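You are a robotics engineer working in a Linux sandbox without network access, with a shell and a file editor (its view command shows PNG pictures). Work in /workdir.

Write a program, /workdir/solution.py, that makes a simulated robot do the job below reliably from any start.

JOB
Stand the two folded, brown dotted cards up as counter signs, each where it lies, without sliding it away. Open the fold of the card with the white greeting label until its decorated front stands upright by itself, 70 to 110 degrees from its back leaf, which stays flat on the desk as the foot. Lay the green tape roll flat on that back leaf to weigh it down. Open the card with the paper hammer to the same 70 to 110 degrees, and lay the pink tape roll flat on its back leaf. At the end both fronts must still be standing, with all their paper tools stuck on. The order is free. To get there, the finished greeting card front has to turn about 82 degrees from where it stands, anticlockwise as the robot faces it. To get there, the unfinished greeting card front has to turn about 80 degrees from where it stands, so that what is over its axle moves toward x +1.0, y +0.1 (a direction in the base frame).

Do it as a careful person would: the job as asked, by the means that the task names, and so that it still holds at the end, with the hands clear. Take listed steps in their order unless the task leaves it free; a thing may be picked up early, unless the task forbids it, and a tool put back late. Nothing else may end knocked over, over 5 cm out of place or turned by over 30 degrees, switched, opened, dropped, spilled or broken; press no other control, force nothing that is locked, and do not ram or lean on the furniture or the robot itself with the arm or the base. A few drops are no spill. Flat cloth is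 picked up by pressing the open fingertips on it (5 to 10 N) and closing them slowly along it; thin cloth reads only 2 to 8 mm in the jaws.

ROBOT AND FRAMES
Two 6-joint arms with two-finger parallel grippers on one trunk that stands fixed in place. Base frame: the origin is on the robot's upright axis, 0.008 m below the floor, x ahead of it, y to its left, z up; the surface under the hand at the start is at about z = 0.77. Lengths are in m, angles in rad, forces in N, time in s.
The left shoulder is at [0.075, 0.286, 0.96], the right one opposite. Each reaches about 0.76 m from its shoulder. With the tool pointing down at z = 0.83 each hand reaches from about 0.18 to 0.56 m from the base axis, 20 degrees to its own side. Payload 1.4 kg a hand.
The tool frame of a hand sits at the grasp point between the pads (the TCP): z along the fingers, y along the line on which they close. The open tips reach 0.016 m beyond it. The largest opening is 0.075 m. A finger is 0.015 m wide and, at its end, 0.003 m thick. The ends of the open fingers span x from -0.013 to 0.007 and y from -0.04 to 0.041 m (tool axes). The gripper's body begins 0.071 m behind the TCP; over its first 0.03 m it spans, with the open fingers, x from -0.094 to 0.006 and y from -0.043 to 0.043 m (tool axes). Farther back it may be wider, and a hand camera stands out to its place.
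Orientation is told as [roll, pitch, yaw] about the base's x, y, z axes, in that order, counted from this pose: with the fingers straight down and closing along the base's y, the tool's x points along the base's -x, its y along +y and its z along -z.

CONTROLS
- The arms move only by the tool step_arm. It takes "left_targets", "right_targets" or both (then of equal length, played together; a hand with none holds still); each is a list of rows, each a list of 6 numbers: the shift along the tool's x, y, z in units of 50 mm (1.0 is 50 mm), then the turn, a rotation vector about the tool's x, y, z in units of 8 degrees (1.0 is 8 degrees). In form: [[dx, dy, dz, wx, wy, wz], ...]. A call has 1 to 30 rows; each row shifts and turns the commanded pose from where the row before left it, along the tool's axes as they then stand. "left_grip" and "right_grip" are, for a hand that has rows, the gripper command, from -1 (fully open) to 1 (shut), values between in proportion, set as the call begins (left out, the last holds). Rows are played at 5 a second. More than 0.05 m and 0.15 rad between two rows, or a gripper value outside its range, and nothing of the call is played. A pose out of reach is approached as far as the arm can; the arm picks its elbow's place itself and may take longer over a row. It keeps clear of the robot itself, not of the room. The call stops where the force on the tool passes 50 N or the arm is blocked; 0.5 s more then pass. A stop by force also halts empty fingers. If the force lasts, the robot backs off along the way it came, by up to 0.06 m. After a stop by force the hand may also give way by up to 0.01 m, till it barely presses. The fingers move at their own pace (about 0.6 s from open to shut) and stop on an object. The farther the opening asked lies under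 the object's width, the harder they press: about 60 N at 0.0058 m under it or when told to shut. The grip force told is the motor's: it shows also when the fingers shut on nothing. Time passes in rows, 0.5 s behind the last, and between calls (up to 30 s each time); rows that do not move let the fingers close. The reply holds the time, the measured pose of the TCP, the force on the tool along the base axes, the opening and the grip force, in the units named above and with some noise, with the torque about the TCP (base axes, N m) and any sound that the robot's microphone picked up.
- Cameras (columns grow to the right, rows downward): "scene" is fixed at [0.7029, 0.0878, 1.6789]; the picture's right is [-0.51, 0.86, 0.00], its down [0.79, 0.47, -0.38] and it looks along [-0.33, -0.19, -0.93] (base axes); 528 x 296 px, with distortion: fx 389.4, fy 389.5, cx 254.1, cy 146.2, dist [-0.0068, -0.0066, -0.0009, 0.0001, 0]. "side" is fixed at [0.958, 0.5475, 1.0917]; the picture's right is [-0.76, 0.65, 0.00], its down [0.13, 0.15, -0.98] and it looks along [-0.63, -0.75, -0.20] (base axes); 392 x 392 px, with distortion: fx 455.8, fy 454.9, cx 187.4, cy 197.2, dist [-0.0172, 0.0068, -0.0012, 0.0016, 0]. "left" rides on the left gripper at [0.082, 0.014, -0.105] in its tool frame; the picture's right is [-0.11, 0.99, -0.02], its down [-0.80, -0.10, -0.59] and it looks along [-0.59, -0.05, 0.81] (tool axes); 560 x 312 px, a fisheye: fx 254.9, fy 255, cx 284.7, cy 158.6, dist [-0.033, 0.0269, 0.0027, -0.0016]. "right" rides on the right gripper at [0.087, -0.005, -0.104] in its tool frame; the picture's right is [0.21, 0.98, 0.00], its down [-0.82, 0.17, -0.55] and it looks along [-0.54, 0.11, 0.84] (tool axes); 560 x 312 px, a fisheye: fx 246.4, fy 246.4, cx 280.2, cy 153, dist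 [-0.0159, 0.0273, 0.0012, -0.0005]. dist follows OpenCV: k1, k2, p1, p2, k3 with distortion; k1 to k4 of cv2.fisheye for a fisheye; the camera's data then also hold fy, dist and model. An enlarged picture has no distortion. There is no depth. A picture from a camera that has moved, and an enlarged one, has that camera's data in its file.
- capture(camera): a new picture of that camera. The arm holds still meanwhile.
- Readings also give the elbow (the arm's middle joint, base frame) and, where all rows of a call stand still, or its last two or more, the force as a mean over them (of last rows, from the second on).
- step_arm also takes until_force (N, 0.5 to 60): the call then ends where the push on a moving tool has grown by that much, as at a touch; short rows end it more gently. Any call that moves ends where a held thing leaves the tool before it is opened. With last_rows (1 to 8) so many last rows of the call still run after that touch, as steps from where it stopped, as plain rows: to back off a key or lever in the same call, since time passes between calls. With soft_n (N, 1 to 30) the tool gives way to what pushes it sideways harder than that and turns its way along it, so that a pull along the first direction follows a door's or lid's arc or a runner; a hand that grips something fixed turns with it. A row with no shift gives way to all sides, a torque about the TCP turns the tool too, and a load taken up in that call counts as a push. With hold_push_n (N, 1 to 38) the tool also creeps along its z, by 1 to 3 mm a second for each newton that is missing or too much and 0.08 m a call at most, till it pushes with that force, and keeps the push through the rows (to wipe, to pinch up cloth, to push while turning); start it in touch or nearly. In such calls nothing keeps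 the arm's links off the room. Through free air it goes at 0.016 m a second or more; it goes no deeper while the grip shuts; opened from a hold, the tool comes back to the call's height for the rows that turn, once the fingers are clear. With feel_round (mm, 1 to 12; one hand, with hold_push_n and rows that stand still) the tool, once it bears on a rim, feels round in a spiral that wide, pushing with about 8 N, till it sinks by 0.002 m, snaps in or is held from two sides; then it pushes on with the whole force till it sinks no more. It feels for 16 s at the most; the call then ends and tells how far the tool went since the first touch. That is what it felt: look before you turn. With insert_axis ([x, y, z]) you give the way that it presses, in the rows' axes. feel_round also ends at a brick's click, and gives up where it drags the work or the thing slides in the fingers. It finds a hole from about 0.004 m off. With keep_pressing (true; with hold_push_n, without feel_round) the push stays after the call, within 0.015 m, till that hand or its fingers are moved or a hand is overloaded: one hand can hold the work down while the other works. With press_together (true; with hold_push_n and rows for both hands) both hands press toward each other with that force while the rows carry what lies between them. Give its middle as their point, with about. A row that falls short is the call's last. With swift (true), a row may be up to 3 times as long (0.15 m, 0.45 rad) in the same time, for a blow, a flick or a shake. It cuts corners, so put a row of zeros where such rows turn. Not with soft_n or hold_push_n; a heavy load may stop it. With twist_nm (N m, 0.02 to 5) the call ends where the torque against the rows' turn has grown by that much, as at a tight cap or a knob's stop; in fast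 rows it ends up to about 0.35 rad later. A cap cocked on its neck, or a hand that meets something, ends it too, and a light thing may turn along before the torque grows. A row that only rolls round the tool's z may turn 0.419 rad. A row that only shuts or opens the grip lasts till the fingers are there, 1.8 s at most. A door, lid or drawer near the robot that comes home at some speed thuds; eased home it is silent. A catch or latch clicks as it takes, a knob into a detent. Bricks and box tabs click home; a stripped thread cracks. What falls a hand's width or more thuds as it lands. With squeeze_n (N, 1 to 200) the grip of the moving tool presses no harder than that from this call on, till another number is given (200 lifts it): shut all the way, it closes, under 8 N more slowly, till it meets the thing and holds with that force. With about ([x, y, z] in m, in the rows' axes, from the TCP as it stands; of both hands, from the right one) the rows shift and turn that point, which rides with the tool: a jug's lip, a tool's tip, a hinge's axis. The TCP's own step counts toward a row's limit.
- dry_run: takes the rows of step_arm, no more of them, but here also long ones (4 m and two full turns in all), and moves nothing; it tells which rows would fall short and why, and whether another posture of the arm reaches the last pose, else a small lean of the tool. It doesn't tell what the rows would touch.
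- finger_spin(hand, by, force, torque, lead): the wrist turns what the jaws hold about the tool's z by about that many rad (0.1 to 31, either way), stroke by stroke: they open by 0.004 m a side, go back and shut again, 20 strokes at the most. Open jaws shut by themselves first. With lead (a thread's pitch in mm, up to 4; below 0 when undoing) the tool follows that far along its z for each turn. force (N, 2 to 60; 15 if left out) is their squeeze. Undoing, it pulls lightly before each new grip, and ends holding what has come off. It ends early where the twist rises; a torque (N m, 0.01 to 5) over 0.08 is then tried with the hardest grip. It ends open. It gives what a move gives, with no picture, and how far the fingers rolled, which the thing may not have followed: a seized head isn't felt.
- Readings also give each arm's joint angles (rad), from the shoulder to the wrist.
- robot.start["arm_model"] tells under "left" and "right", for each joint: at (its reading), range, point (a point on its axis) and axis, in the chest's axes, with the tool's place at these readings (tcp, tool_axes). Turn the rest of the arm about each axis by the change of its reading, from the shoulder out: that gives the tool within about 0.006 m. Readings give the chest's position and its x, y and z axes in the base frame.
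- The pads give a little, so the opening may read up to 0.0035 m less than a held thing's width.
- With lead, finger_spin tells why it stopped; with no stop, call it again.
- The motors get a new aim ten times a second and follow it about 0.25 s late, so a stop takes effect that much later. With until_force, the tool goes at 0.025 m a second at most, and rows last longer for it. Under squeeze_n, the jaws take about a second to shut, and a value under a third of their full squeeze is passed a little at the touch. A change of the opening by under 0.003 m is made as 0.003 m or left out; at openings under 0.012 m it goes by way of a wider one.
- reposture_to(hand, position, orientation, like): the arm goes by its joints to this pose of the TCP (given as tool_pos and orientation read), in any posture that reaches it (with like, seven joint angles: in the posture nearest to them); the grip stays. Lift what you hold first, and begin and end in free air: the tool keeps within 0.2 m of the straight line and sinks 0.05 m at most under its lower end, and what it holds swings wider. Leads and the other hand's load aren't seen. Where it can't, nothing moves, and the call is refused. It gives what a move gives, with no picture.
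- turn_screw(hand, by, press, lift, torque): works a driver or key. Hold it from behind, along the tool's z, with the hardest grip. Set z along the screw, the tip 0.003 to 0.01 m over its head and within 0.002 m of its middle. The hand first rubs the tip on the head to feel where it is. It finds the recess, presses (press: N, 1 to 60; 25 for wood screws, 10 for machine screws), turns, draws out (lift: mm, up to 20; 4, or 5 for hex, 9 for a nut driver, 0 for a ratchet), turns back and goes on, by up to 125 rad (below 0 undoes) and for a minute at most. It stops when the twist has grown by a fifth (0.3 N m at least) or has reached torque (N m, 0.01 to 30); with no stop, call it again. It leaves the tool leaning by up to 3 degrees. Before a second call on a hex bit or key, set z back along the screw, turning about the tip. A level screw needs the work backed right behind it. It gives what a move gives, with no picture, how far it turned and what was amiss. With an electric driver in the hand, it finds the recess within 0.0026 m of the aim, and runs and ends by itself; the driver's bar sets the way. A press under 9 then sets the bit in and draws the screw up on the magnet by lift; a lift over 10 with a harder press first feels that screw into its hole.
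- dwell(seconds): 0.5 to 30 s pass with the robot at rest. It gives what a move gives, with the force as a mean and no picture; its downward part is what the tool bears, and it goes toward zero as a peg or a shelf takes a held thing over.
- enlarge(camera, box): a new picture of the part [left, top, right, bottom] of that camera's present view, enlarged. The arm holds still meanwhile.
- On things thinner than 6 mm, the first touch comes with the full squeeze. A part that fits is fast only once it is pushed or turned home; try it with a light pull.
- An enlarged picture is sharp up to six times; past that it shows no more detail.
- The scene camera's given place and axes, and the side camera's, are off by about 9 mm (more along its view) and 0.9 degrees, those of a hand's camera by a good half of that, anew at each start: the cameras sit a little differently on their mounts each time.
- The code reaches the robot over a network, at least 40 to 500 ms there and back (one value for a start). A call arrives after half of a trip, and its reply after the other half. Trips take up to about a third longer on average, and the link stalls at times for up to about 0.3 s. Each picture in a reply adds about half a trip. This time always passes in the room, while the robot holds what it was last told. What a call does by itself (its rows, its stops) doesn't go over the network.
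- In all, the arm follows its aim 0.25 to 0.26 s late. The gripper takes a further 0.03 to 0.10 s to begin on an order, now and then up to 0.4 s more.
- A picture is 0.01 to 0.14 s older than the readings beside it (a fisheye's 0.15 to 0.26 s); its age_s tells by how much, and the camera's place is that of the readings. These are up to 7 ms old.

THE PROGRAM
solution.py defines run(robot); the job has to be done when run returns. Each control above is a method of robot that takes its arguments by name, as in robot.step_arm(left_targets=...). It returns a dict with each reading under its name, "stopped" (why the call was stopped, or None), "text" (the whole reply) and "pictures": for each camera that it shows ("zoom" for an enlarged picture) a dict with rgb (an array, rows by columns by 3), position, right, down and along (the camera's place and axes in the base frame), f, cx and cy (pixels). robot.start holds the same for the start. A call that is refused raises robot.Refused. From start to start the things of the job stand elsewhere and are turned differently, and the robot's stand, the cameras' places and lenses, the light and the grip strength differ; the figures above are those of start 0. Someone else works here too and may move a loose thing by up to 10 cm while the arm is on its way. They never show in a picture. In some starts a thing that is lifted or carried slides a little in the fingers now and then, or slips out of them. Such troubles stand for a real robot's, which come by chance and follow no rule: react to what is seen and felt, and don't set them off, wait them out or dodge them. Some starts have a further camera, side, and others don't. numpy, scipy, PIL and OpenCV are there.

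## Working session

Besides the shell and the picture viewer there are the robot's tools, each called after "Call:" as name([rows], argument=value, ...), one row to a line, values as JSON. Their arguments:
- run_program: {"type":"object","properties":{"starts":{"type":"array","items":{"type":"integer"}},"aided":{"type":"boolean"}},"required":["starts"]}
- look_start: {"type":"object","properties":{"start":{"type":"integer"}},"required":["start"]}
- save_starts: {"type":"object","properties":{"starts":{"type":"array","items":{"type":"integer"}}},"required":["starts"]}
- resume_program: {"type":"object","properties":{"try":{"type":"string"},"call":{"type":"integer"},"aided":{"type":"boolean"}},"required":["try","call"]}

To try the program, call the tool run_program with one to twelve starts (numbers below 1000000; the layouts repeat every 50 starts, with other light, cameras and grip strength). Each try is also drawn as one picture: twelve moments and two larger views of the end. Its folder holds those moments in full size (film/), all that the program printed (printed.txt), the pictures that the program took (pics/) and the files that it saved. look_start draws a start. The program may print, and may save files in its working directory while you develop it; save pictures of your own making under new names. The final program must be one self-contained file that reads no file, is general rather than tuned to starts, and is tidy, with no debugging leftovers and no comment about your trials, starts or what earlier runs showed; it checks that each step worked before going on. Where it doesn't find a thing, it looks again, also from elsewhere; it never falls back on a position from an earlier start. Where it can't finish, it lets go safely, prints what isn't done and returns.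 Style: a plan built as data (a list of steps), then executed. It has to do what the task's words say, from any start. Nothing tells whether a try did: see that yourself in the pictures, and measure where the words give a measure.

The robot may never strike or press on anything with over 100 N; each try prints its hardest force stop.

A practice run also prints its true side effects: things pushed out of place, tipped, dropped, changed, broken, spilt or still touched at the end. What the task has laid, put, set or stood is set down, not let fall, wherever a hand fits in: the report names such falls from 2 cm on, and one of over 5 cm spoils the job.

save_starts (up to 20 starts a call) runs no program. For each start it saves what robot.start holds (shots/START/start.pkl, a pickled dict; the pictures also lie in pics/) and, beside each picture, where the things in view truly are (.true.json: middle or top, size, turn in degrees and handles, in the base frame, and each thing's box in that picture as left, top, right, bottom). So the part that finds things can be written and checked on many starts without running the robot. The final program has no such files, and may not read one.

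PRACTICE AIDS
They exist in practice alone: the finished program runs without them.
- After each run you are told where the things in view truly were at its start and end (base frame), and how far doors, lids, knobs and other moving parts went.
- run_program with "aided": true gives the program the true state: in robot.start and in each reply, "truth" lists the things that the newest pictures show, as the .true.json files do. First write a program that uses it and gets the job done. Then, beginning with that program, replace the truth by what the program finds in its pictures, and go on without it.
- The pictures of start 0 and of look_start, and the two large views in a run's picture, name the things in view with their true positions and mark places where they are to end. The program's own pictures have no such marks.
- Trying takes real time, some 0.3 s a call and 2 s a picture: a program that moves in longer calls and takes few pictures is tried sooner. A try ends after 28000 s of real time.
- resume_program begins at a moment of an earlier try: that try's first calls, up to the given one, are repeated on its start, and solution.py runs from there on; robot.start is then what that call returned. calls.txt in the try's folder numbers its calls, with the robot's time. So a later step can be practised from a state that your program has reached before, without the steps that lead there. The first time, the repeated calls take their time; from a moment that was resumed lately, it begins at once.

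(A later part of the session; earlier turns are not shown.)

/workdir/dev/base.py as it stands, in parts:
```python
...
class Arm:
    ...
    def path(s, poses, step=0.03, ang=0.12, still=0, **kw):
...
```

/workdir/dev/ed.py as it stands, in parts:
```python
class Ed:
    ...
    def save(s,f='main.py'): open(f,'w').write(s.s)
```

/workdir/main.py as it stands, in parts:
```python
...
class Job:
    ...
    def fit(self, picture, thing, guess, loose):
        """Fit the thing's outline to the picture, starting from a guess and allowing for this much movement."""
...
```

```bash
cd /workdir && sed -n 420,820p main.py
```

```text
        x, y, radius, height = values
        return [x, y, desk] + spots * [radius, radius, height]

    def distance(self, points):
        local = points - self.middle
        outside = np.stack([np.hypot(local[..., 0], local[..., 1]), local[..., 2]], -1) - self.values[2:]
        return np.linalg.norm(np.maximum(outside, 0), axis=-1).min()

    def outline(self, values, desk, eye):
        """The silhouette: the near half of the lower rim and the far half of the upper one."""
        out = np.array([heading(a) for a in range(0, 360, 10)])
        spots = out + UP * (out[:, :2] @ (eye[:2] - values[:2]) < values[2])[:, None]
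        neighbours = spots + 0.1 * np.cross(UP, out), 0.9 * spots + 0.05 * UP
        return np.stack([spots, *neighbours]), np.full(len(spots), self.colour)

    def complete(self, picture, values):
        return values

    def guesses(self, picture, middle, half):
        """Where the picture shows a ring of the roll's colour."""
        places, paint = picture.top_view(middle, half, self.desk + 0.8 * self.values[3])
        steps = np.arange(-22, 23) * CELL
        radius = np.hypot(steps[:, None], steps) / self.values[2]
        score = (mean_over(paint[self.colour], (radius > 0.68) & (radius < 1))
                 - 0.6 * mean_over(paint[self.colour], radius < 0.36)
                 - mean_over(paint['any'], (radius > 1.36) & (radius < 1.9)))
        return [(places[cell], np.r_[places[cell][:2], self.values[2:]]) for cell in peaks(score, 0.3, 0.04)]


# ---------------------------------------------------------------- arms

class Arm:
    """One arm with its camera. Poses are true ones, as far as the estimate knows the arm's errors."""
    MOUNT = np.repeat([0.005, 0.006], 3)
    ERRORS = np.repeat([0.006, 0.035, 0.01, 0.008, 0.008, 0.03], [1, 5, 6, 3, 2, 3])
    PLAY = np.repeat([0.001, 0.003], 3)

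    def __init__(self, robot, side, estimate):
        self.robot, self.side, self.estimate = robot, side, estimate
        model = robot.start['arm_model'][side]
        used = np.linalg.norm(model['axis'], axis=1) > 0.5
        chest, axes = np.array(robot.start['chest position']), np.array(robot.start['chest axes'])
        self.rest = np.array(model['at'])[used]
        self.low, self.high = np.array(model['range'])[used].T
        self.pivots = np.array(model['point'])[used] @ axes + chest
        self.axes = np.array([unit(axis) for axis in np.array(model['axis'])[used] @ axes])
        self.tool = model['tcp'] @ axes + chest, Rotation.from_matrix((model['tool_axes'] @ axes).T).as_matrix()
        self.keys = [(side, block) for block in ('mount', 'errors', 'play')]
        self.joints = self.rest
        self.sent = position, tool_axes = self.read(robot.start)
        self.aim = self.last_look = self.joints
        self.way, self.trim = np.zeros(6), np.zeros(6)
        picture = Picture(robot.start['pictures'][side])
        self.mount = tool_axes.T @ (picture.pose[0] - position), tool_axes.T @ picture.pose[1]
        self.brightest = picture.rgb.mean(-1)
        self.load = None
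        self.forget()

    def forget(self):
        """All that is known beforehand: in a middle posture the tool is within millimetres of its reading."""
        estimate, self.calibrated = self.estimate, False
        for key, sigma in zip(self.keys, (self.MOUNT, self.ERRORS, self.PLAY)):
            estimate.reset(key, 0, sigma)
        estimate.mean, estimate.cov = estimate.improve(
            estimate.mean, estimate.cov, self.keys[1:2], lambda x: self.true_chain(self.rest, x)[0] - self.tool[0], 0.003)

    def chain(self, joints):
        """Nominal tool pose and Jacobian."""
        spin, shift, pivots, axes = np.eye(3), np.zeros(3), [], []
        for pivot, axis, angle in zip(self.pivots, self.axes, joints - self.rest):
            pivots.append(spin @ pivot + shift)
            axes.append(spin @ axis)
            spin = spin @ rotation(axis * angle)
            shift = pivots[-1] - spin @ pivot
        position = spin @ self.tool[0] + shift
        return position, spin @ self.tool[1], np.hstack([np.cross(axes, position - pivots), axes]).T

    def true_chain(self, joints, x=None):
        """As chain, with the joints' offsets, gain errors and sag, the base's lean and the gears' play."""
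        errors, play = ((self.estimate.mean if x is None else x)[self.estimate.index[key]] for key in self.keys[1:])
        bent = joints + errors[:6] + errors[6:12] * (joints - self.rest)
        levers = np.sin(np.cumsum(joints[1:4])) * [1, 1, 0.7]
        bent[1:4] += errors[12:15] * np.cumsum(levers[::-1])[::-1]
        position, axes, jacobian = self.chain(bent)
        lean = rotation([*errors[15:17], 0])
        position = self.pivots[0] + lean @ (position - self.pivots[0]) + errors[17:] + play[:3]
        return position, rotation(play[3:]) @ lean @ axes, jacobian

    def pose(self, joints=None):
        return self.true_chain(self.joints if joints is None else joints)[:2]

    def camera_on_tool(self, x):
        error = x[self.estimate.index[self.keys[0]]]
        return self.mount[0] + error[:3], rotation(error[3:]) @ self.mount[1]

    def camera(self, x):
        position, axes, _ = self.true_chain(self.joints, x)
        offset, spin = self.camera_on_tool(x)
        return position + axes @ offset, axes @ spin

    def solve(self, chain, pose, joints):
        for _ in range(30):
            position, axes, jacobian = chain(joints)
            error = np.r_[pose[0] - position, rotation_vector(pose[1] @ axes.T)]
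            if np.abs(error).max() < 5e-5:
                break
            step = jacobian.T @ np.linalg.solve(jacobian @ jacobian.T + 2e-5 * np.eye(6), error)
            joints = np.clip(joints + step * min(1, 0.5 / np.abs(step).max()), self.low, self.high)
        return joints, np.abs(error).max() < 5e-4

    def facing(self, azimuth):
        """Joints of a raised, drawn-in posture."""
        swing = np.radians(azimuth - bearing(self.pivots[3] - self.pivots[0]))
        return np.array([self.rest[0] + swing * self.axes[0][2], 0.05, 1.65, 1.35, np.pi / 2, 0])

    def reach(self, poses, joints=None):
        """Joints along straight lines through the poses, or None where the arm cannot follow."""
        if joints is None:
            joints = self.facing(bearing(poses[0][0] - self.pivots[0])) + [0, 0.6, 0, -0.8, 0, 0]
        dense, path = list(poses[:1]), []
        for (start, axes), (end, end_axes) in zip(poses, poses[1:]):
            spin = rotation_vector(end_axes @ axes.T)
            count = int(max(np.linalg.norm(end - start) / 0.02, np.linalg.norm(spin) / 0.15)) + 1
            dense += [(start + (end - start) * s, rotation(spin * s) @ axes) for s in np.arange(1, count + 1) / count]
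        for pose in dense:
            joints, reached = self.solve(self.true_chain, pose, joints)
            if not reached or self.leeway(joints) < 0.03:
                return None
            path.append(joints)

    def leeway(self, joints):
        return np.minimum(joints - self.low, self.high - joints).min()

    def body(self, width):
        """Points on the gripper, wrist and camera in the tool frame."""
        lens, spin = self.camera_on_tool(self.estimate.mean)
        housing = lens - 0.02 * spin[:, 2]
        wrist = [heading(a) * 0.034 + [-0.044, 0, z] for a in range(0, 360, 30) for z in span(-0.1, -0.24, 0.02)]
        return np.vstack([*hand_parts(width), wrist, housing + box(*[(-0.011, 0, 0.011)] * 3) @ spin.T,
                          np.linspace(housing, [-0.01, 0, housing[2]], 10)])

    def read(self, reply):
        axes = Rotation.from_euler('xyz', reply[self.side + '_orientation']).as_matrix() @ TOOL_DOWN
        pose = np.array(reply[self.side + '_tool_pos'], float), axes
        self.joints = self.solve(self.chain, pose, self.joints)[0]
        self.width = reply[self.side + '_grip_width']
        return pose

    def command(self):
        """The pose to command so that the joints, which trail, come to their aim."""
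        lag = (LAG_FORTH * (1 + self.way) - LAG_BACK * (1 - self.way)) / 2
        return self.chain(np.clip(self.aim + lag + self.trim, self.low, self.high))[:2]

    def row_to(self, joints):
        self.way = np.clip(self.way + (joints - self.aim) / 0.002, -1, 1)
        self.aim = joints
        (position, axes), self.sent = self.sent, self.command()
        spin = np.degrees(rotation_vector(axes.T @ self.sent[1]))
        return np.r_[axes.T @ (self.sent[0] - position) / 0.05, spin / 8].tolist()

    def play(self, path, pace=0.028, width=None, touching=False, **options):
        """Move along a path of joints by at most pace metres a row, easing in and out."""
        path = np.vstack([self.aim, *path])
        poses = [self.chain(joints) for joints in path]
        lengths = [max(np.linalg.norm(b[0] - a[0]) / pace, np.linalg.norm(rotation_vector(a[1].T @ b[1])) / 0.1,
                       np.abs(change).max() / 0.12, 1e-6) for a, b, change in zip(poses, poses[1:], np.diff(path, axis=0))]
        marks = np.r_[0, np.cumsum(lengths)]
        shares = np.cumsum([0.5] + [1] * int(marks[-1]) + [0.5, 0.2, 0])
        stations = np.array([np.interp(shares / shares[-1] * marks[-1], marks, joint) for joint in path.T]).T
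        if width is not None:
            options[self.side + '_grip'] = float(1 - 2 * width / OPEN)
        for part in np.array_split(stations, (len(stations) + 29) // 30):
            before = self.sent, self.aim
            try:
                reply = self.robot.step_arm(**{self.side + '_targets': [self.row_to(j) for j in part]}, **options)
            except self.robot.Refused as refusal:
                self.sent, self.aim = before
                raise Mishap(f'a move was refused: {refusal}')
            self.joints = self.aim
            self.read(reply)
            if reply['stopped'] or np.linalg.norm(self.chain(self.aim)[0] - self.chain(self.joints)[0]) > 0.03:
                self.aim, self.trim = self.joints, np.zeros(6)
                self.sent = self.command()
                raise Mishap(reply['stopped'] or 'the arm fell short')
        if not touching:
            self.trim = np.clip(self.trim + 0.7 * np.clip(self.aim - self.joints, -0.015, 0.015), -0.08, 0.08)

    def line(self, poses, pace, **options):
        path = self.reach([self.pose(self.aim), *poses], self.aim)
        if path is None:
            raise Mishap('a pose is out of reach')
        self.play(path, pace, **options)

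    def look(self):
        picture = Picture(self.robot.capture(camera=self.side)['pictures'][self.side])
        axes = picture.pose[1] @ self.mount[1].T
        self.joints = self.solve(self.chain, (picture.pose[0] - axes @ self.mount[0], axes), self.joints)[0]
        keep = 0.8 * np.exp(-np.linalg.norm(self.joints - self.last_look))
        self.estimate.fade(self.keys[2], keep, self.PLAY)
        self.last_look = self.joints
        self.brightest = np.maximum(self.brightest, picture.rgb.mean(-1))
        parts = hand_parts(self.width) + ([] if self.load is None else [self.load])
        picture.hide(parts, self.camera_on_tool(self.estimate.mean))
        picture.pose = self.camera(self.estimate.mean)
        return picture

    def fit_fingertips(self, picture):
        """Place the camera on the tool by the open fingertips, which have stayed dark in all its pictures."""
        tips, pixels = box((0.0055,), (-OPEN / 2 - 0.002, OPEN / 2 + 0.002), (TIP - 0.0005,)), []
        for tip in tips:
            at, base, beside = picture.project(tip + np.array([[0, 0, 0], [0, 0, -0.02], [0, 0.02, 0]]), self.mount)
            across = beside - at
            down = across[::-1] * [1, -1]
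            down *= np.sign(down @ (base - at))
            steps = np.linspace(-1.2, 1.2, 321)
            grid = np.float32(at + steps[:, None, None] * down + steps[:, None] * across)
            patch = cv2.remap(self.brightest, grid, None, cv2.INTER_CUBIC, borderMode=cv2.BORDER_REPLICATE)
            dark = patch < np.percentile(patch, [1, 65]) @ [0.55, 0.45]
            _, blobs, stats, _ = cv2.connectedComponentsWithStats(np.uint8(dark))
            rows, columns = np.nonzero(blobs == 1 + stats[1:, cv2.CC_STAT_AREA].argmax())
            pixels.append(grid[rows.min(), round(columns[rows < rows.min() + 8].mean())])

        def residual(x):
            return (picture.project(tips, self.camera_on_tool(x)) - pixels).ravel()

        x = self.estimate.mean
        for _ in range(3):
            x, cov = self.estimate.improve(x, self.estimate.cov, self.keys[:1], residual, 0.4)
        if np.abs(residual(x)).max() < 1.2 and np.linalg.norm(self.camera_on_tool(x)[0] - self.mount[0]) < 0.025:
            self.estimate.mean, self.estimate.cov, self.calibrated = x, cov, True


class Wedge:
    """One way for the jaws to go into a card's fold, one finger above the other."""
    SHUT, SPREAD = (np.vstack(hand_parts(width, 0.0015)) for width in (0, OPEN))

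    def __init__(self, card, along, yaw, tilt, roll):
        self.card, self.along, self.yaw, self.tilt, self.roll = card, along, yaw, tilt, roll

    def toe(self, width):
        """The corner of the lower finger that leads the way and pins the foot, in the tool frame."""
        side = -np.sign(self.roll)
        return np.array([side * 0.006 * np.sign(self.yaw), side * (width / 2 + 0.003), TIP])

    def profile(self, points, width):
        """How far the hand's points lie ahead of the toe and above it."""
        return ((points - self.toe(width)) @ attitude(self.yaw, self.tilt, self.roll).T).T[::2]

    @property
    def gap(self):
        return self.card.depth * np.sin(np.radians(max(self.card.opening, 6)))

    @property
    def margin(self):
        return 0.2 * max(self.gap - 0.02, 0)

    def pin(self):
        """The toe's distance from the fold: as near as the shut jaws get, but so that the open ones end at 90 degrees."""
        ahead, above = self.profile(self.SHUT, 0)
        above = above + self.margin
        under = above < self.gap
        fitting = (ahead + above / self.gap * self.card.depth * np.cos(self.card.values[3]))[under]
        edge = ahead[~under].max() + self.card.depth * np.cos(self.card.values[3])
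        return max(fitting.max(), edge, self.profile(self.SPREAD, OPEN)[0].max())

    def final_opening(self):
        ahead, above = self.profile(self.SPREAD, OPEN)
        return np.arctan2(above[ahead.argmax()], self.pin() - ahead.max())

    def cost(self):
        awkward = abs(self.along) * 30 + (self.yaw / 25) ** 2 + self.tilt / 8
        return awkward + 0.03 / max(self.card.depth - self.pin(), 0.002) - 8 * self.final_opening()

    def pose(self, out, lift, width=0.0):
        """The pose with the toe on its track, so far from the fold and so high over the foot."""
        axes = attitude(self.card.yaw + self.yaw, self.tilt, self.roll)
        along = self.along - (out - self.pin() + 0.02) * np.tan(np.radians(self.yaw))
        return self.card.at(along, out) + UP * lift - axes @ self.toe(width), axes

    def way_in(self):
        """The fingers come down only close to the card, as glued scraps may lie about."""
        edge, out, lift = self.card.depth, self.pin(), min(self.gap / 2 - 0.0025, 0.012)
        marks = [(edge + 0.045, 0.045), (edge + 0.025, lift + 0.007), (edge + 0.016, lift), (edge + 0.008, lift),
                 (out + 0.003, min(lift, 0.002 + self.margin / 3))]
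        return [self.pose(*mark) for mark in marks]

    def way_out(self):
        return [self.pose(self.pin() + back, lift, OPEN) for back, lift in ((0, 0.008), (0.055, 0.045))]

    def poses(self):
        return self.way_in() + [self.pose(self.pin(), 0), self.pose(self.pin() - 0.005, 0, OPEN)] + self.way_out()


def grasp_pose(place, azimuth, tilt, lift=0.0):
    """The pose that has a roll at this place between the fingers, their tips just clear of the desk."""
    axes = attitude(azimuth, tilt)
    return place + UP * (0.0035 + lift) - axes @ [0.0055 * min(1, tilt / 25), 0, TIP], axes


def lifted_pose(place, azimuth, tilt):
    """Where a roll is first lifted to: straight up, or away from the platform if it lies close by."""
    return grasp_pose(np.r_[max(place[0], TRUNK[0] + 0.05), place[1:]], azimuth, tilt, CARRY)


# ---------------------------------------------------------------- the job

class Job:
    def __init__(self, robot):
        self.robot, self.estimate = robot, Estimate()
        self.estimate.reset('desk', 0.77, [0.02])
        self.arms = [Arm(robot, side, self.estimate) for side in ('right', 'left')]
        self.arm, self.surveyed = None, False
        self.things = {'label card': Card(self.estimate), 'hammer card': Card(self.estimate),
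                       'green roll': Roll(self.estimate, 'green'), 'pink roll': Roll(self.estimate, 'pink')}
        self.cards = [thing for thing in self.things.values() if isinstance(thing, Card)]

    @property
    def desk(self):
        return self.estimate['desk'][0]

    # ---- moving

    def clearance(self, arm, path, body, ignore=()):
        """Least gap between the hand and the room along a path. The fingers' ends may come near the desk."""
        points = np.array([position + body @ axes.T for position, axes in map(arm.pose, path)])
        gaps = [points[:, body[:, 2] < -0.04, 2].min() - self.desk,
                np.linalg.norm(np.maximum(np.abs(points) - TRUNK, 0), axis=-1).min()]
        gaps += [np.linalg.norm(points[..., :2] - other.pivots[0][:2], axis=-1).min() - 0.06 for other in self.arms]
        return min(gaps + [thing.distance(points) for thing in self.things.values()
                           if thing.known and thing not in ignore])

    def choose(self, arm, options, poses_for, body, ignore=(), room=0.016):
        """The best of the (cost, *parameters) whose poses the arm can follow, with room and leeway counted in."""
        best, least = None, np.inf
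        for cost, *parameters in sorted(options, key=lambda option: option[0]):
            if cost >= least:
                break
            poses = poses_for(*parameters)
            wrists = [position + axes @ arm.tool[1].T @ (arm.pivots[3] - arm.tool[0]) for position, axes in poses]
            if np.linalg.norm(wrists - arm.pivots[0], axis=1).max() > 0.6:
                continue
            path = arm.reach(poses)
            if path is None:
                continue
            gap = self.clearance(arm, path, body, ignore)
            cost += 4 * ramp(gap, room, room / 2) + 2 * ramp(arm.leeway(path), 0.25, 0.03)
            cost += 2 * ramp(path[:, 2].min(), 0.6, 0.15)
            if gap > room / 2 and cost < least:
                best, least = parameters, cost
        return best

    def travel(self, goal, width=OPEN):
        """Go to these joints through free air, by way of higher poses if need be."""
        arm = self.arm
        body = np.vstack([arm.body(arm.width), *hand_parts(width)])
        need = min(0.02, self.clearance(arm, [arm.aim, goal], body) - 0.002)
        floor = min(self.lowest(arm.aim, body), self.lowest(goal, body), self.desk + 0.03) - 0.002

        def raised(joints, lift):
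            position, axes = arm.pose(joints)
            inward = unit((arm.pivots[0] - position) * [1, 1, 0]) * ramp(position[0], 0.3, 0.5)
            return arm.solve(arm.true_chain, (position + lift * (UP + 0.6 * inward), axes), joints)[0]

        routes = [[raised(arm.aim, a), raised(goal, b)] for a, b in sorted(product((0, 0.05, 0.12), repeat=2), key=sum)]
        routes.append([raised(arm.aim, 0.08), arm.facing(bearing(arm.pose(goal)[0] - arm.pivots[0])), raised(goal, 0.08)])
        for route in routes:
            stops = [arm.aim, *route, goal]
            path = np.vstack([np.linspace(a, b, int(np.abs(b - a).max() / 0.06) + 2) for a, b in zip(stops, stops[1:])])
            if self.clearance(arm, path, body) >= need and min(self.lowest(joints, body) for joints in path) >= floor:
                return arm.play(path, width=width)
        raise Mishap('no free way for the hand')

    def lowest(self, joints, body):
        position, axes = self.arm.pose(joints)
        return position[2] + (body @ axes[2]).min()

    def travel_to(self, pose, width=OPEN):
        path = self.arm.reach([pose])
        if path is None:
            raise Mishap('a pose is out of reach')
        self.travel(path[0], width)

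    def park(self):
        self.travel(self.arm.facing(np.sign(self.arm.pivots[0][1]) * 50))

    def use(self, arm):
        """Make this the working arm, with the other one out of its way."""
        if self.arm is not arm:
            self.arm = next(other for other in self.arms if other is not arm)
            self.park()
            self.arm = arm
        if not arm.calibrated and all(card.known for card in self.cards):
            self.calibrate()

    def choose_arm(self, plan_for):
        """Take up the first arm for which there is a plan, and give that plan."""
        for arm in self.arms:
            plan = plan_for(arm)
            if plan is not None:
                self.use(arm)
```

```bash
cd /workdir && sed -n 820,1183p main.py; cat dev/bench.py
```

```text
                self.use(arm)
                return plan
        raise Mishap('neither hand can get there')

    # ---- seeing

    def fit(self, picture, thing, guess, loose):
        """Fit the thing's outline to the picture, starting from a guess and allowing for this much movement."""
        arm, estimate = self.arm, self.estimate
        keys, own, desk = [*arm.keys, thing, 'desk'], estimate.index[thing], estimate.index['desk'][0]
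        x, prior = estimate.mean, estimate.loosened(thing, loose)

        def pixels_of(spots, x):
            return picture.project(thing.points(x[own], x[desk], spots), arm.camera(x))

        spots = thing.outline(guess, self.desk, picture.pose[0])[0][0]
        target = picture.project(thing.points(guess, self.desk, spots))
        for _ in range(3):
            x, cov = estimate.improve(x, prior, keys, lambda x: (pixels_of(spots, x) - target).ravel(), 8)
        for reach in (9, 7, 5, 3, 2, 2):
            spots, colours = thing.outline(x[own], x[desk], arm.camera(x)[0])
            pixels = pixels_of(spots, x)
            shown = picture.shows(pixels[0])
            if shown.mean() < 0.3:
                return NO_FIT
            target, normal, found = picture.find_edges(pixels[:, shown], colours[shown], reach)
            if found.mean() < 0.4:
                return NO_FIT

            def residual(x):
                return ((pixels_of(spots[0][shown], x) - target) * normal).sum(1)[found]

            x, cov = estimate.improve(x, prior, keys, residual, 1.0, reach / 3)
        matched = (np.abs(residual(x)) < 1.2).sum() / shown.sum()
        surprise = (x - estimate.mean) @ np.linalg.solve(prior, x - estimate.mean)
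        return Fit(matched - surprise / 200 - (surprise > 40) - 0.08 * (thing.known and loose is thing.MOVED), x, cov)

    def adopt(self, picture, fit):
        """Keep a fit if it is good. Tells whether it is."""
        if fit.quality < 0.7:
            return False
        self.estimate.mean, self.estimate.cov, picture.pose = fit.mean, fit.cov, self.arm.camera(fit.mean)
        return True

    def guesses(self, picture, thing, middle, half):
        others = [other for other in self.things.values()
                  if other is not thing and other.known and type(other) is type(thing) is Card]
        return [(place, values) for place, values in thing.guesses(picture, middle, half)
                if all(np.linalg.norm(place - other.middle) > 0.09 for other in others)]

    def measure(self, picture, thing, near=None):
        """Update a thing from a hand picture, also if it has moved. Tells whether it was seen."""
        def guesses():
            if thing.known:
                yield thing.values
                yield thing.complete(picture, thing.values)
            yield from (values for _, values in self.guesses(picture, thing, thing.middle if near is None else near, 0.2))

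        best = NO_FIT
        for guess in guesses():
            if not thing.known:
                self.estimate.reset(thing, guess, thing.UNKNOWN)
            fits = [self.fit(picture, thing, guess, loose) for loose in (thing.NUDGED, thing.MOVED)]
            best = max(best, *fits, key=lambda fit: fit.quality)
            if best.quality > 0.88:
                break
        seen = self.adopt(picture, best)
        thing.known |= seen
        return seen

    def view(self, place, distance=0.27, elevation=55, swing=0, roll=None, card=None):
        """Take a picture of a place from about this distance and direction; of a card, not along its front."""
        arm = self.arm
        radial = bearing(place - arm.pivots[0])
        sight = turn([0, 1, 0], 21)
        rolls = (0, -80, 80) if roll is None else (roll, roll / 2, 0)

        def poses_for(azimuth, height, spin, away):
            axes = attitude(azimuth, 90 - height, spin)
            return [(place - axes[:, 2] * away - axes @ sight @ arm.mount[0], axes @ sight)]

        options, now = [], arm.pose()[1]
        for aside, height, spin, more in product((-40, -20, 0, 20, 40), range(25, 86, 10), set(rolls), (0, 0.05, 0.1)):
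            axes = attitude(radial + aside, 90 - height, spin)
            cost = abs(aside - swing) / 40 + abs(height - elevation) / 20 + 10 * more
            cost += np.linalg.norm(rotation_vector(now.T @ axes @ sight)) if roll is None else abs(spin - roll) / 30
            cost += 6 * behind_platform(place - axes[:, 2] * (distance + more), place)
            if card:
                across = card.at(0, 1, card.opening + 90) - card.at(0, 0)
                cost += 6 * ramp(abs(across @ axes[:, 2]), 0.45, 0) + 2 * ramp(heading(card.yaw) @ axes[:, 2], 0.3, 0)
            options.append((cost, radial + aside, height, spin, distance + more))
        best = self.choose(arm, options, poses_for, arm.body(OPEN), room=0.04)
        if best is None:
            raise Mishap('no place to look from')
        self.travel_to(poses_for(*best)[0])
        return arm.look()

    def scene_places(self, thing, reply):
        guesses = self.guesses(Picture(reply['pictures']['scene']), thing, (0.55, 0), 0.44)
        return [(place, 0.3, 55, 0) for place, _ in guesses]

    def likely_places(self, thing):
        """Where to look for a thing, and from how far: where it was, where the scene camera has it, all over."""
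        if thing.known:
            middle = (thing.middle + thing.at(0, thing.depth / 2, thing.opening)) / 2 if thing in self.cards else thing.middle
            yield from ((middle, 0.28, 55, 0), (middle, 0.36, 45, -20), (middle, 0.32, 65, 20))
        else:
            yield from self.scene_places(thing, self.robot.start)
        yield from self.scene_places(thing, self.robot.capture(camera='scene'))
        for x, y in product((0.6, 0.4) if thing in self.cards else (0.27, 0.42, 0.58), (-0.25, 0, 0.25)):
            yield np.array([x, y, self.desk]), 0.36, 55, 0

    def find(self, thing):
        for place, *direction in self.likely_places(thing):
            with suppress(Mishap):
                picture = self.view(place, *direction, card=thing if thing in self.cards and thing.known else None)
                if self.measure(picture, thing, place):
                    return picture
        raise Mishap('a thing is nowhere to be seen')

    def confirm(self, thing, picture=None):
        """Take a last look just before touching a thing."""
        before = thing.middle
        if not self.measure(picture or self.arm.look(), thing) or np.linalg.norm(thing.middle - before) > 0.012:
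            raise Mishap('a thing is not where it was')

    def calibrate(self):
        """Learn the working arm's errors from views of the cards in different postures. Tells whether they agree."""
        views = [(0.24, 45, -20, 70), (0.33, 55, 20, 0), (0.24, 35, 0, -70), (0.3, 45, -20, 0), (0.27, 55, 20, 40)]
        openings = {card: [card.opening] for card in self.cards}
        for view, card in product(views, self.cards):
            picture = self.view(card.middle, *view, card=card)
            if self.measure(picture, card):
                openings[card].append(card.opening)
                for other in set(self.cards) - {card}:
                    self.adopt(picture, self.fit(picture, other, other.values, other.NUDGED))
            if sum(map(len, openings.values())) >= 8:
                self.arm.fit_fingertips(picture)
                if self.arm.calibrated:
                    return max(map(np.ptp, openings.values())) < 2.5
        raise Mishap('the hand camera could not be calibrated')

    # ---- survey

    def survey_done(self):
        return self.surveyed

    def survey(self):
        self.estimate.reset('desk', self.desk, [0.02])
        for each in (*self.arms, *self.things.values()):
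            each.forget()
        self.use(self.arms[0])
        contrast = [card.label_contrast(self.find(card)) for card in self.cards]
        self.things['hammer card'], self.things['label card'] = (self.cards[i] for i in np.argsort(contrast))
        self.surveyed = self.calibrate()
        for thing in self.things.values():
            if not thing.known:
                self.find(thing)

    # ---- standing a card up

    def stand_done(self, card):
        self.use(self.arms[0])
        self.find(card)
        return 77 < card.opening < 108

    def stand(self, card):
        """Go into the fold with shut jaws, pin the foot with the lower finger and open the jaws."""
        if not 5 < card.opening < 90:
            raise Mishap('the fold is too tight or too wide to be spread')
        wedges = [Wedge(card, *parameters) for parameters
                  in product((0, -0.025, 0.025, -0.05, 0.05), range(-40, 41, 10), (49, 53, 57, 60.5), (90, -90))]
        wedge, = self.choose_arm(lambda arm: self.choose(arm, [(wedge.cost(), wedge) for wedge in wedges], Wedge.poses,
                                                         arm.body(0), [card], 0.012))
        arm = self.arm
        self.travel_to(wedge.way_in()[0], width=0)
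        for station in (1, 2, 3) if card.opening < 20 else (2,):
            arm.line([wedge.way_in()[station]], 0.005)
            self.confirm(card)
        out, way_out = wedge.pin(), wedge.way_out()
        arm.line(wedge.way_in()[3:], 0.006)
        for width in (0, OPEN / 2, OPEN):
            arm.line([wedge.pose(out, -PRESS, width)], 0.006 if width else 0.003, width=width, touching=True)
        self.estimate.expect(card, np.r_[card.values[:3], wedge.final_opening()], [0.005, 0.005, 0.05, 0.3])
        for pose, pace in zip(way_out, (0.005, 0.012)):
            arm.line([pose], pace)

    # ---- weighing a foot down

    def weigh_done(self, card, roll):
        self.use(self.arms[0])
        picture = self.find(card)
        if not (roll.known and np.linalg.norm(roll.middle - card.middle) < 0.1 and self.measure(picture, roll)):
            self.find(roll)
        along, out, _ = card.on_leaf(card.values, card.desk, 0, roll.middle)
        margin = np.min(card.values[4:] / 2 - np.abs([along, out - card.depth / 2]))
        return margin > roll.values[2] - 0.003

    def loaded_body(self, arm, roll, tilt):
        position, axes = grasp_pose(roll.middle, 0, tilt)
        rims = np.array([heading(a) + UP * level for a in range(0, 360, 20) for level in (0, 1)])
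        return (roll.points(roll.values, roll.desk, rims) - position) @ axes

    def pick_azimuth(self, arm, roll, place, tilt):
        """From which side the hand best comes to a roll at this place, or None."""
        radial = bearing(place - arm.pivots[0])
        plan = self.choose(arm, [(abs(aside) / 30, radial + aside) for aside in range(-90, 91, 15)],
                           lambda azimuth: [grasp_pose(place, azimuth, tilt, lift) for lift in (0.045, 0)],
                           arm.body(OPEN), [roll])
        return plan and plan[0]

    def carry_route(self, arm, roll, tilt, start, end):
        """Poses that take a held roll level from start to end, round what is in the way; or None."""
        ways = []
        for aside in (0, -0.06, 0.06, -0.12, 0.12):
            middle = (start[0] + end[0]) / 2 + aside * np.cross(UP, unit(end[0] - start[0] + 1e-9))
            ways.append([start, (middle, attitude(bearing(middle - arm.pivots[0]), tilt)), end])
        ways.insert(0, [start, end])
        body = np.vstack([arm.body(2 * roll.values[2]), self.loaded_body(arm, roll, tilt)])
        plan = self.choose(arm, [(0.3 * i, i) for i in range(len(ways))], ways.__getitem__, body, [roll])
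        return plan and ways[plan[0]]

    def plan_transfer(self, arm, roll, options, poses_for):
        """options: (cost, tilt, *rest) for the poses of setting down. Gives the pick's azimuth and an option."""
        while options:
            plan = self.choose(arm, options, poses_for, arm.body(0.062), [roll])
            if plan is None:
                break
            azimuth = self.pick_azimuth(arm, roll, roll.middle, plan[0])
            if azimuth is not None and self.carry_route(
                    arm, roll, plan[0], lifted_pose(roll.middle, azimuth, plan[0]), poses_for(*plan)[0]):
                return azimuth, plan
            options = [option for option in options if option[1] != plan[0]]
        return None

    def pick(self, roll, azimuth, tilt):
        arm = self.arm
        position, axes = grasp_pose(roll.middle, azimuth, tilt, 0.02)
        hidden = behind_platform(position + axes @ arm.mount[0], roll.middle)
        if hidden:
            self.confirm(roll, self.view(roll.middle, 0.2, 75))
        self.travel_to(grasp_pose(roll.middle, azimuth, tilt, 0.045))
        for lift in (0.02, 0):
            if not hidden:
                self.confirm(roll)
            arm.line([grasp_pose(roll.middle, azimuth, tilt, lift)], 0.006)
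        arm.play([arm.aim], width=0, touching=True, squeeze_n=15)
        arm.play([arm.aim], touching=True)
        if abs(arm.width - 2 * roll.values[2] + 0.002) > 0.006:
            raise Mishap('the jaws missed the roll')
        arm.load = self.loaded_body(arm, roll, tilt)

    def set_down(self):
        """Lower the held roll where it is, let go and lift the hand clear."""
        arm = self.arm
        position, axes = arm.pose(arm.aim)
        resting = position - UP * (self.lowest(arm.aim, arm.load) - self.desk)
        arm.line([(resting - 0.0015 * UP, axes)], 0.004, touching=True)
        arm.load = None
        arm.play([arm.aim], width=0.062, touching=True)
        arm.line([(resting + CARRY * UP, axes)], 0.006)

    def transfer(self, roll, azimuth, plan, poses_for, card=None):
        arm, tilt = self.arm, plan[0]
        self.pick(roll, azimuth, tilt)
        try:
            route = self.carry_route(arm, roll, tilt, lifted_pose(roll.middle, azimuth, tilt), poses_for(*plan)[0])
            if route is None:
                raise Mishap('no free way for the roll')
            arm.line(route[:1], 0.008)
            arm.line(route[1:], 0.02)
            if card:
                self.confirm(card)
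            arm.line(poses_for(*plan)[1:], 0.01)
            self.set_down()
        finally:
            self.estimate.expect(roll, (arm.pose()[0] + 0.008 * arm.pose()[1][:, 2])[:2], [0.01, 0.01])
        arm.line(poses_for(*plan)[:1], 0.015)

    def bring_closer(self, roll, card):
        """Move a roll from where it cannot be taken to the card to a free spot before the robot."""
        for arm in self.arms:
            def poses_for(tilt, x, y):
                place = np.array([x, y, self.desk])
                return [grasp_pose(place, bearing(place - arm.pivots[0]), tilt, lift) for lift in (CARRY, 0.01)]

            spots = [np.array([x, y, self.desk]) for x, y in product((0.33, 0.37, 0.41), span(-0.16, 0.12, 0.04))]
            spots = [spot for spot in spots if all(np.linalg.norm(spot - thing.middle) > (0.16 if thing in self.cards else 0.08)
                                                   for thing in self.things.values())]
            options = [(10 * np.linalg.norm(spot - roll.middle) + abs(tilt - 20) / 30, tilt, *spot[:2])
                       for spot in spots for tilt in (-20, -10, 0, 10, 20, 35, 45)]
            found = self.plan_transfer(arm, roll, options, poses_for)
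            if found:
                self.use(arm)
                return self.transfer(roll, *found, poses_for)
        raise Mishap('neither hand can take the roll')

    def weigh(self, card, roll):
        if card.opening < 65:
            raise Mishap('the card does not stand')

        def poses_for(tilt, along, out, yaw):
            place = card.at(along, out)
            return [grasp_pose(place - heading(card.yaw + yaw) * back, card.yaw + yaw, tilt, lift)
                    for back, lift in ((0.05, CARRY), (0, 0.01))]

        options = [(abs(tilt - 40) / 10 + (yaw / 40) ** 2 + np.hypot(along, more) * 70, tilt, along, card.depth / 2 + 0.004 + more, yaw)
                   for tilt, along, more, yaw
                   in product((40, 45, 49, 32), (0, -0.02, 0.02, -0.04, 0.04), (0, 0.01, 0.02), range(-60, 61, 15))]
        for arm in self.arms:
            found = self.plan_transfer(arm, roll, options, poses_for)
            if found:
                self.use(arm)
                return self.transfer(roll, *found, poses_for, card)
        self.bring_closer(roll, card)

    # ---- running the plan

    def back_off(self):
        """Put down what is held, and draw the hand back and up."""
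        arm = self.arm
        if arm.load is not None:
            arm.play([arm.aim], width=0, touching=True)
            if arm.width > 0.01:
                self.set_down()
        arm.load = None
        position, axes = arm.pose(arm.aim)
        if position[2] < self.desk + 0.1:
            if abs(axes[2, 1]) < 0.5:
                arm.play([arm.aim], width=OPEN)
                arm.line([(position + 0.03 * UP, axes)], 0.008)
            else:
                arm.line([(position + 0.01 * UP, axes), (position + 0.01 * UP - 0.08 * axes[:, 2], axes)], 0.008)

    def carry_out(self, action, *names):
        """Do a step until its check holds. Tells whether it does."""
        things = [self.things[name] for name in names]
        for remaining in range(ATTEMPTS[action], -1, -1):
            try:
                if getattr(self, action + '_done')(*things):
                    return True
                if remaining:
                    getattr(self, action)(*things)
            except Mishap as mishap:
                print(action, *names, '-', mishap)
                try:
                    self.back_off()
                except Mishap as second:
                    print('backing off -', second)
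        return False


def run(robot):
    job = Job(robot)
    undone = PLAN[1:]
    if job.carry_out(*PLAN[0]) or job.arms[0].calibrated:
        for _ in ('work', 'review'):
            undone = [step for step in PLAN[1:] if not job.carry_out(*step)]
    try:
        job.park()
    except Mishap as mishap:
        print('parking -', mishap)
    for step in undone:
        print('not done:', *step)
import sys,re,pickle,glob,os
os.environ['OMP_NUM_THREADS']='1'
import numpy as np,cv2
sys.path.insert(0,'/workdir/dev'); from replay import load
from multiprocessing import Pool
cv2.setNumThreads(1)
src=open(sys.argv[1]).read().replace("        return Fit(matched","        INFO[x.tobytes()] = matched, surprise, loose is thing.MOVED\n        return Fit(matched").replace("        if fit.quality < 0.7:","        LAST[:] = INFO[fit.mean.tobytes()] if fit.quality else (0,0,0)\n        if fit.quality < 0.7:")+"\nLAST=[];INFO={}\n"
open('/tmp/bm.py','w').write(src); m=load('/tmp/bm.py')
def pack(d):
    f='/tmp/pack_'+os.path.basename(d)
    if os.path.exists(f): return pickle.load(open(f,'rb'))
    L=pickle.load(open(d+'/log.pkl','rb')); ev=[]; ym=None
    for l in open(d+'/dbg.txt'):
        a=re.search(r'#(\d+) see \w+ card.* xy \[\s*(\S+)\s+([-\d.]+)',l)
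        if a:
            n=int(a[1])
            if 'right' not in L[n][2]['pictures']: continue
            r=next(x[2] for x in L[n::-1] if 'right_tool_pos' in x[2]); p=np.array([float(a[k]) for k in(2,3)])/1000
            for t in L[n][2]['truth']:
                if 'card front' in t['name'] and np.linalg.norm(t['pivot'][:2]-p)<.08:
                    ev.append((n,t['name'][0]=='u',np.array(t['pivot']),m.bearing(np.cross(t['axis'],m.UP)),t['now'],{'pictures':{'right':L[n][2]['pictures']['right']}},{k:v for k,v in r.items() if k.startswith('right_')}))
        elif 'tips' in l and 'tips' not in [e[0] for e in ev]: ev.append(('tips',))
    pickle.dump((L[0][2],ev),open(f,'wb')); return L[0][2],ev
class R: pass
def one(d):
    start,ev=pack(d); r=R(); r.start=start; j=m.Job(r); arm=j.arm=j.arms[0]; last={}; rows=[]; txt=[]; ims={}
    for e in ev:
        if e[0]=='tips': arm.fit_fingertips(pic); txt.append('tips %s'%arm.calibrated); continue
        n,h,p,yaw,op,cap,rd=e; c=j.cards[h]; r.capture=lambda camera:cap
        arm.joints=np.delete(rd['right_joint angles'],2); arm.read(rd)
        arm.load=j.loaded_body(arm,j.things['pink roll'],42) if .03<arm.width<.05 else None
        if h in last and abs(op-last[h])>5: j.estimate.expect(c,np.r_[c.values[:3],np.radians(op-3)],[.005,.005,.05,.3])
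        j.guesses=lambda pc,t,mid,half:[g for g in m.Job.guesses(j,pc,t,mid,half) if np.linalg.norm((g[0]-mid)[:2])<.1]
        first=h not in last; last[h]=op; pic=arm.look(); ok=j.measure(pic,c,p-m.heading(yaw)*.05); mt,su,mv=m.LAST or (0,0,0)
        rows.append((ok,mt,su,mv and not first,c.opening-op,op<20,arm.calibrated,c.depth*1000-105))
        txt.append('#%d %s %s %.2f/%.0f%s open %.1f (%.1f) size %.1f %.1f desk %.1f'%(n,'lh'[h],ok,mt,su,'M'*mv,c.opening,op,*c.values[4:]*1000,1000*(j.desk-p[2])))
        if len(sys.argv)>2:
            im=np.clip(pic.rgb[:,:,::-1]*1.3,0,255).astype(np.uint8); px=pic.project(c.points(c.values,j.desk,c.outline(c.values,j.desk,pic.pose[0])[0][0])); px=px[pic.shows(px)]
            if len(px)<3: continue
            mid=(px.min(0)+px.max(0))/2; k=440/(np.ptp(px,axis=0).max()+30); im=cv2.warpAffine(im,np.array([[k,0,220-k*mid[0]],[0,k,220-k*mid[1]]]),(440,440),flags=cv2.INTER_CUBIC)
            for a in (px-mid)*k+220: cv2.circle(im,tuple(int(v) for v in a.round()),1,(0,255,0) if ok else (255,0,255),-1)
            cv2.putText(im,txt[-1][:22],(4,14),0,.5,(255,0,0)); cv2.imwrite('/tmp/b_%s_%d.png'%(os.path.basename(d),n),im)
    return d,np.array(rows,float),txt,[c.values[4:]*1000 for c in j.cards],arm.calibrated
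runs=sys.argv[2:] or [d for d in sorted(glob.glob('runs/*')) if d>'runs/006' and d[5:8] not in('010','011','013') and os.path.exists(d+'/log.pkl') and 'true [' in open(d+'/dbg.txt').read()]
A=[]
with Pool(2) as P:
    for d,a,txt,sz,cal in P.imap(one,runs):
        A.append(a); g=a[a[:,0]>0]; sh=g[(g[:,5]>0)&(g[:,6]>0)]; e=np.abs(np.array(sz)-[[150,105],[148,105]]).max(); oe=np.abs(sh[:,4]).max() if len(sh) else 9
        if len(sys.argv)>2: print('\n'.join(txt))
        if np.ptp(g[g[:,6]==0,4])>1.2: print(d,'early',g[g[:,6]==0,4].round(1))
        if len(sys.argv)>2 or len(g)<len(a) or g[:,3].sum() or oe>.7 or e>1.3 or g[:,1].min()<.8 or not cal:
            print(d[5:],'fail',len(a)-len(g),'moved',int(g[:,3].sum()),'min %.2f'%g[:,1].min(),'shut err %.1f'%oe,'size err %.1f'%e,cal)
a=np.vstack(A); g=a[a[:,0]>0]; e=g[(g[:,6]>0)&(g[:,5]>0),7]; print('depth err %.2f +- %.2f max %.1f'%(e.mean(),e.std(),abs(e).max()),'max surprise',np.sort(g[:,2])[-6:].round(),'calib',np.sort([x[x[:,6]==0,2].sum() for x in A])[-6:].round(),np.sort([x[x[:,6]==0,1].mean() for x in A])[:5].round(2))
print(len(runs),'runs',len(a),'looks; fail',len(a)-len(g),'moved',g[:,3].sum(),'matched %.4f'%g[:,1].mean(),'<.9:',(g[:,1]<.9).sum(),'surprise %.2f'%g[:,2].mean(),'rms open: early %.2f shut %.2f open %.2f'%tuple(np.sqrt((g[s,4]**2).mean()) for s in (g[:,6]==0,(g[:,6]>0)&(g[:,5]>0),g[:,5]==0)))
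```

```bash
cd /workdir && cat dev/ed.py && python3 - <<'E'
import sys; sys.path.insert(0,'dev')
from ed import Ed
r=Ed()
r(" - (surprise > 40) - 0.08 * (thing.known and loose is thing.MOVED), x, cov)"," - (surprise > 40), x, cov)")
r("""            fits = [self.fit(picture, thing, guess, loose) for loose in (thing.NUDGED, thing.MOVED)]
            best = max(best, *fits, key=lambda fit: fit.quality)
""","""            nudged, moved = (self.fit(picture, thing, guess, loose) for loose in (thing.NUDGED, thing.MOVED))
            best = max(best, moved if moved.quality > nudged.quality + 0.2 else nudged, key=lambda fit: fit.quality)
""")
r.save()
E
time python3 dev/bench.py main.py
```

```text
class Ed:
    def __init__(s,f='main.py'): s.s=open(f).read()
    def __call__(s,a,b):
        assert s.s.count(a)==1,(s.s.count(a),a); s.s=s.s.replace(a,b)
    def save(s,f='main.py'): open(f,'w').write(s.s)
runs/006_start3 early [ 0.  -1.1 -0.1 -0.2 -0.   0.1  0.2  0.2]
006_start3 fail 3 moved 0 min 0.88 shut err 0.2 size err 0.7 True
007_start1 fail 0 moved 1 min 0.91 shut err 0.4 size err 1.0 True
runs/007_start10 early [-5.5 -1.8 -0.4 -0.2 -0.2  0.1  0.1  0.2]
007_start4 fail 0 moved 1 min 0.90 shut err 0.4 size err 0.9 True
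008_start19 fail 0 moved 0 min 0.83 shut err 0.9 size err 0.4 True
runs/008_start3 early [-0.  -1.1 -0.1 -0.1 -0.   0.   0.2  0.2]
runs/008_start8 early [ 0.2 -2.2 -0.2 -0.8 -0.1 -0.2  0.1  0.1]
runs/009_start3 early [ 0.  -2.4 -0.2 -0.9 -0.1 -0.1  0.2  0.1]
runs/012_start3 early [ 0.  -2.5 -0.2 -1.  -0.1 -0.1  0.2 -0.1]
runs/015_start6 early [-3.3 -1.9 -0.4 -0.6 -0.4  0.  -0.   0. ]
runs/016_start15 early [-0.2 -1.1 -0.2 -0.3 -0.2  0.1  0.1  0.1]
runs/016_start51 early [-2.4  0.2 -0.4  0.3 -0.7  0.2 -0.2  0.1]
016_start66 fail 0 moved 0 min 0.84 shut err 0.2 size err 1.5 True
depth err 0.05 +- 0.43 max 1.6 max surprise [17. 17. 18. 19. 23. 25.] calib [29. 30. 31. 31. 40. 43.] [0.94 0.95 0.95 0.95 0.96]
32 runs 1123 looks; fail 3 moved 2.0 matched 0.9762 <.9: 77 surprise 1.86 rms open: early 0.59 shut 0.21 open 0.32
real	2m49.078s
user	5m31.821s
sys	0m0.600s
```

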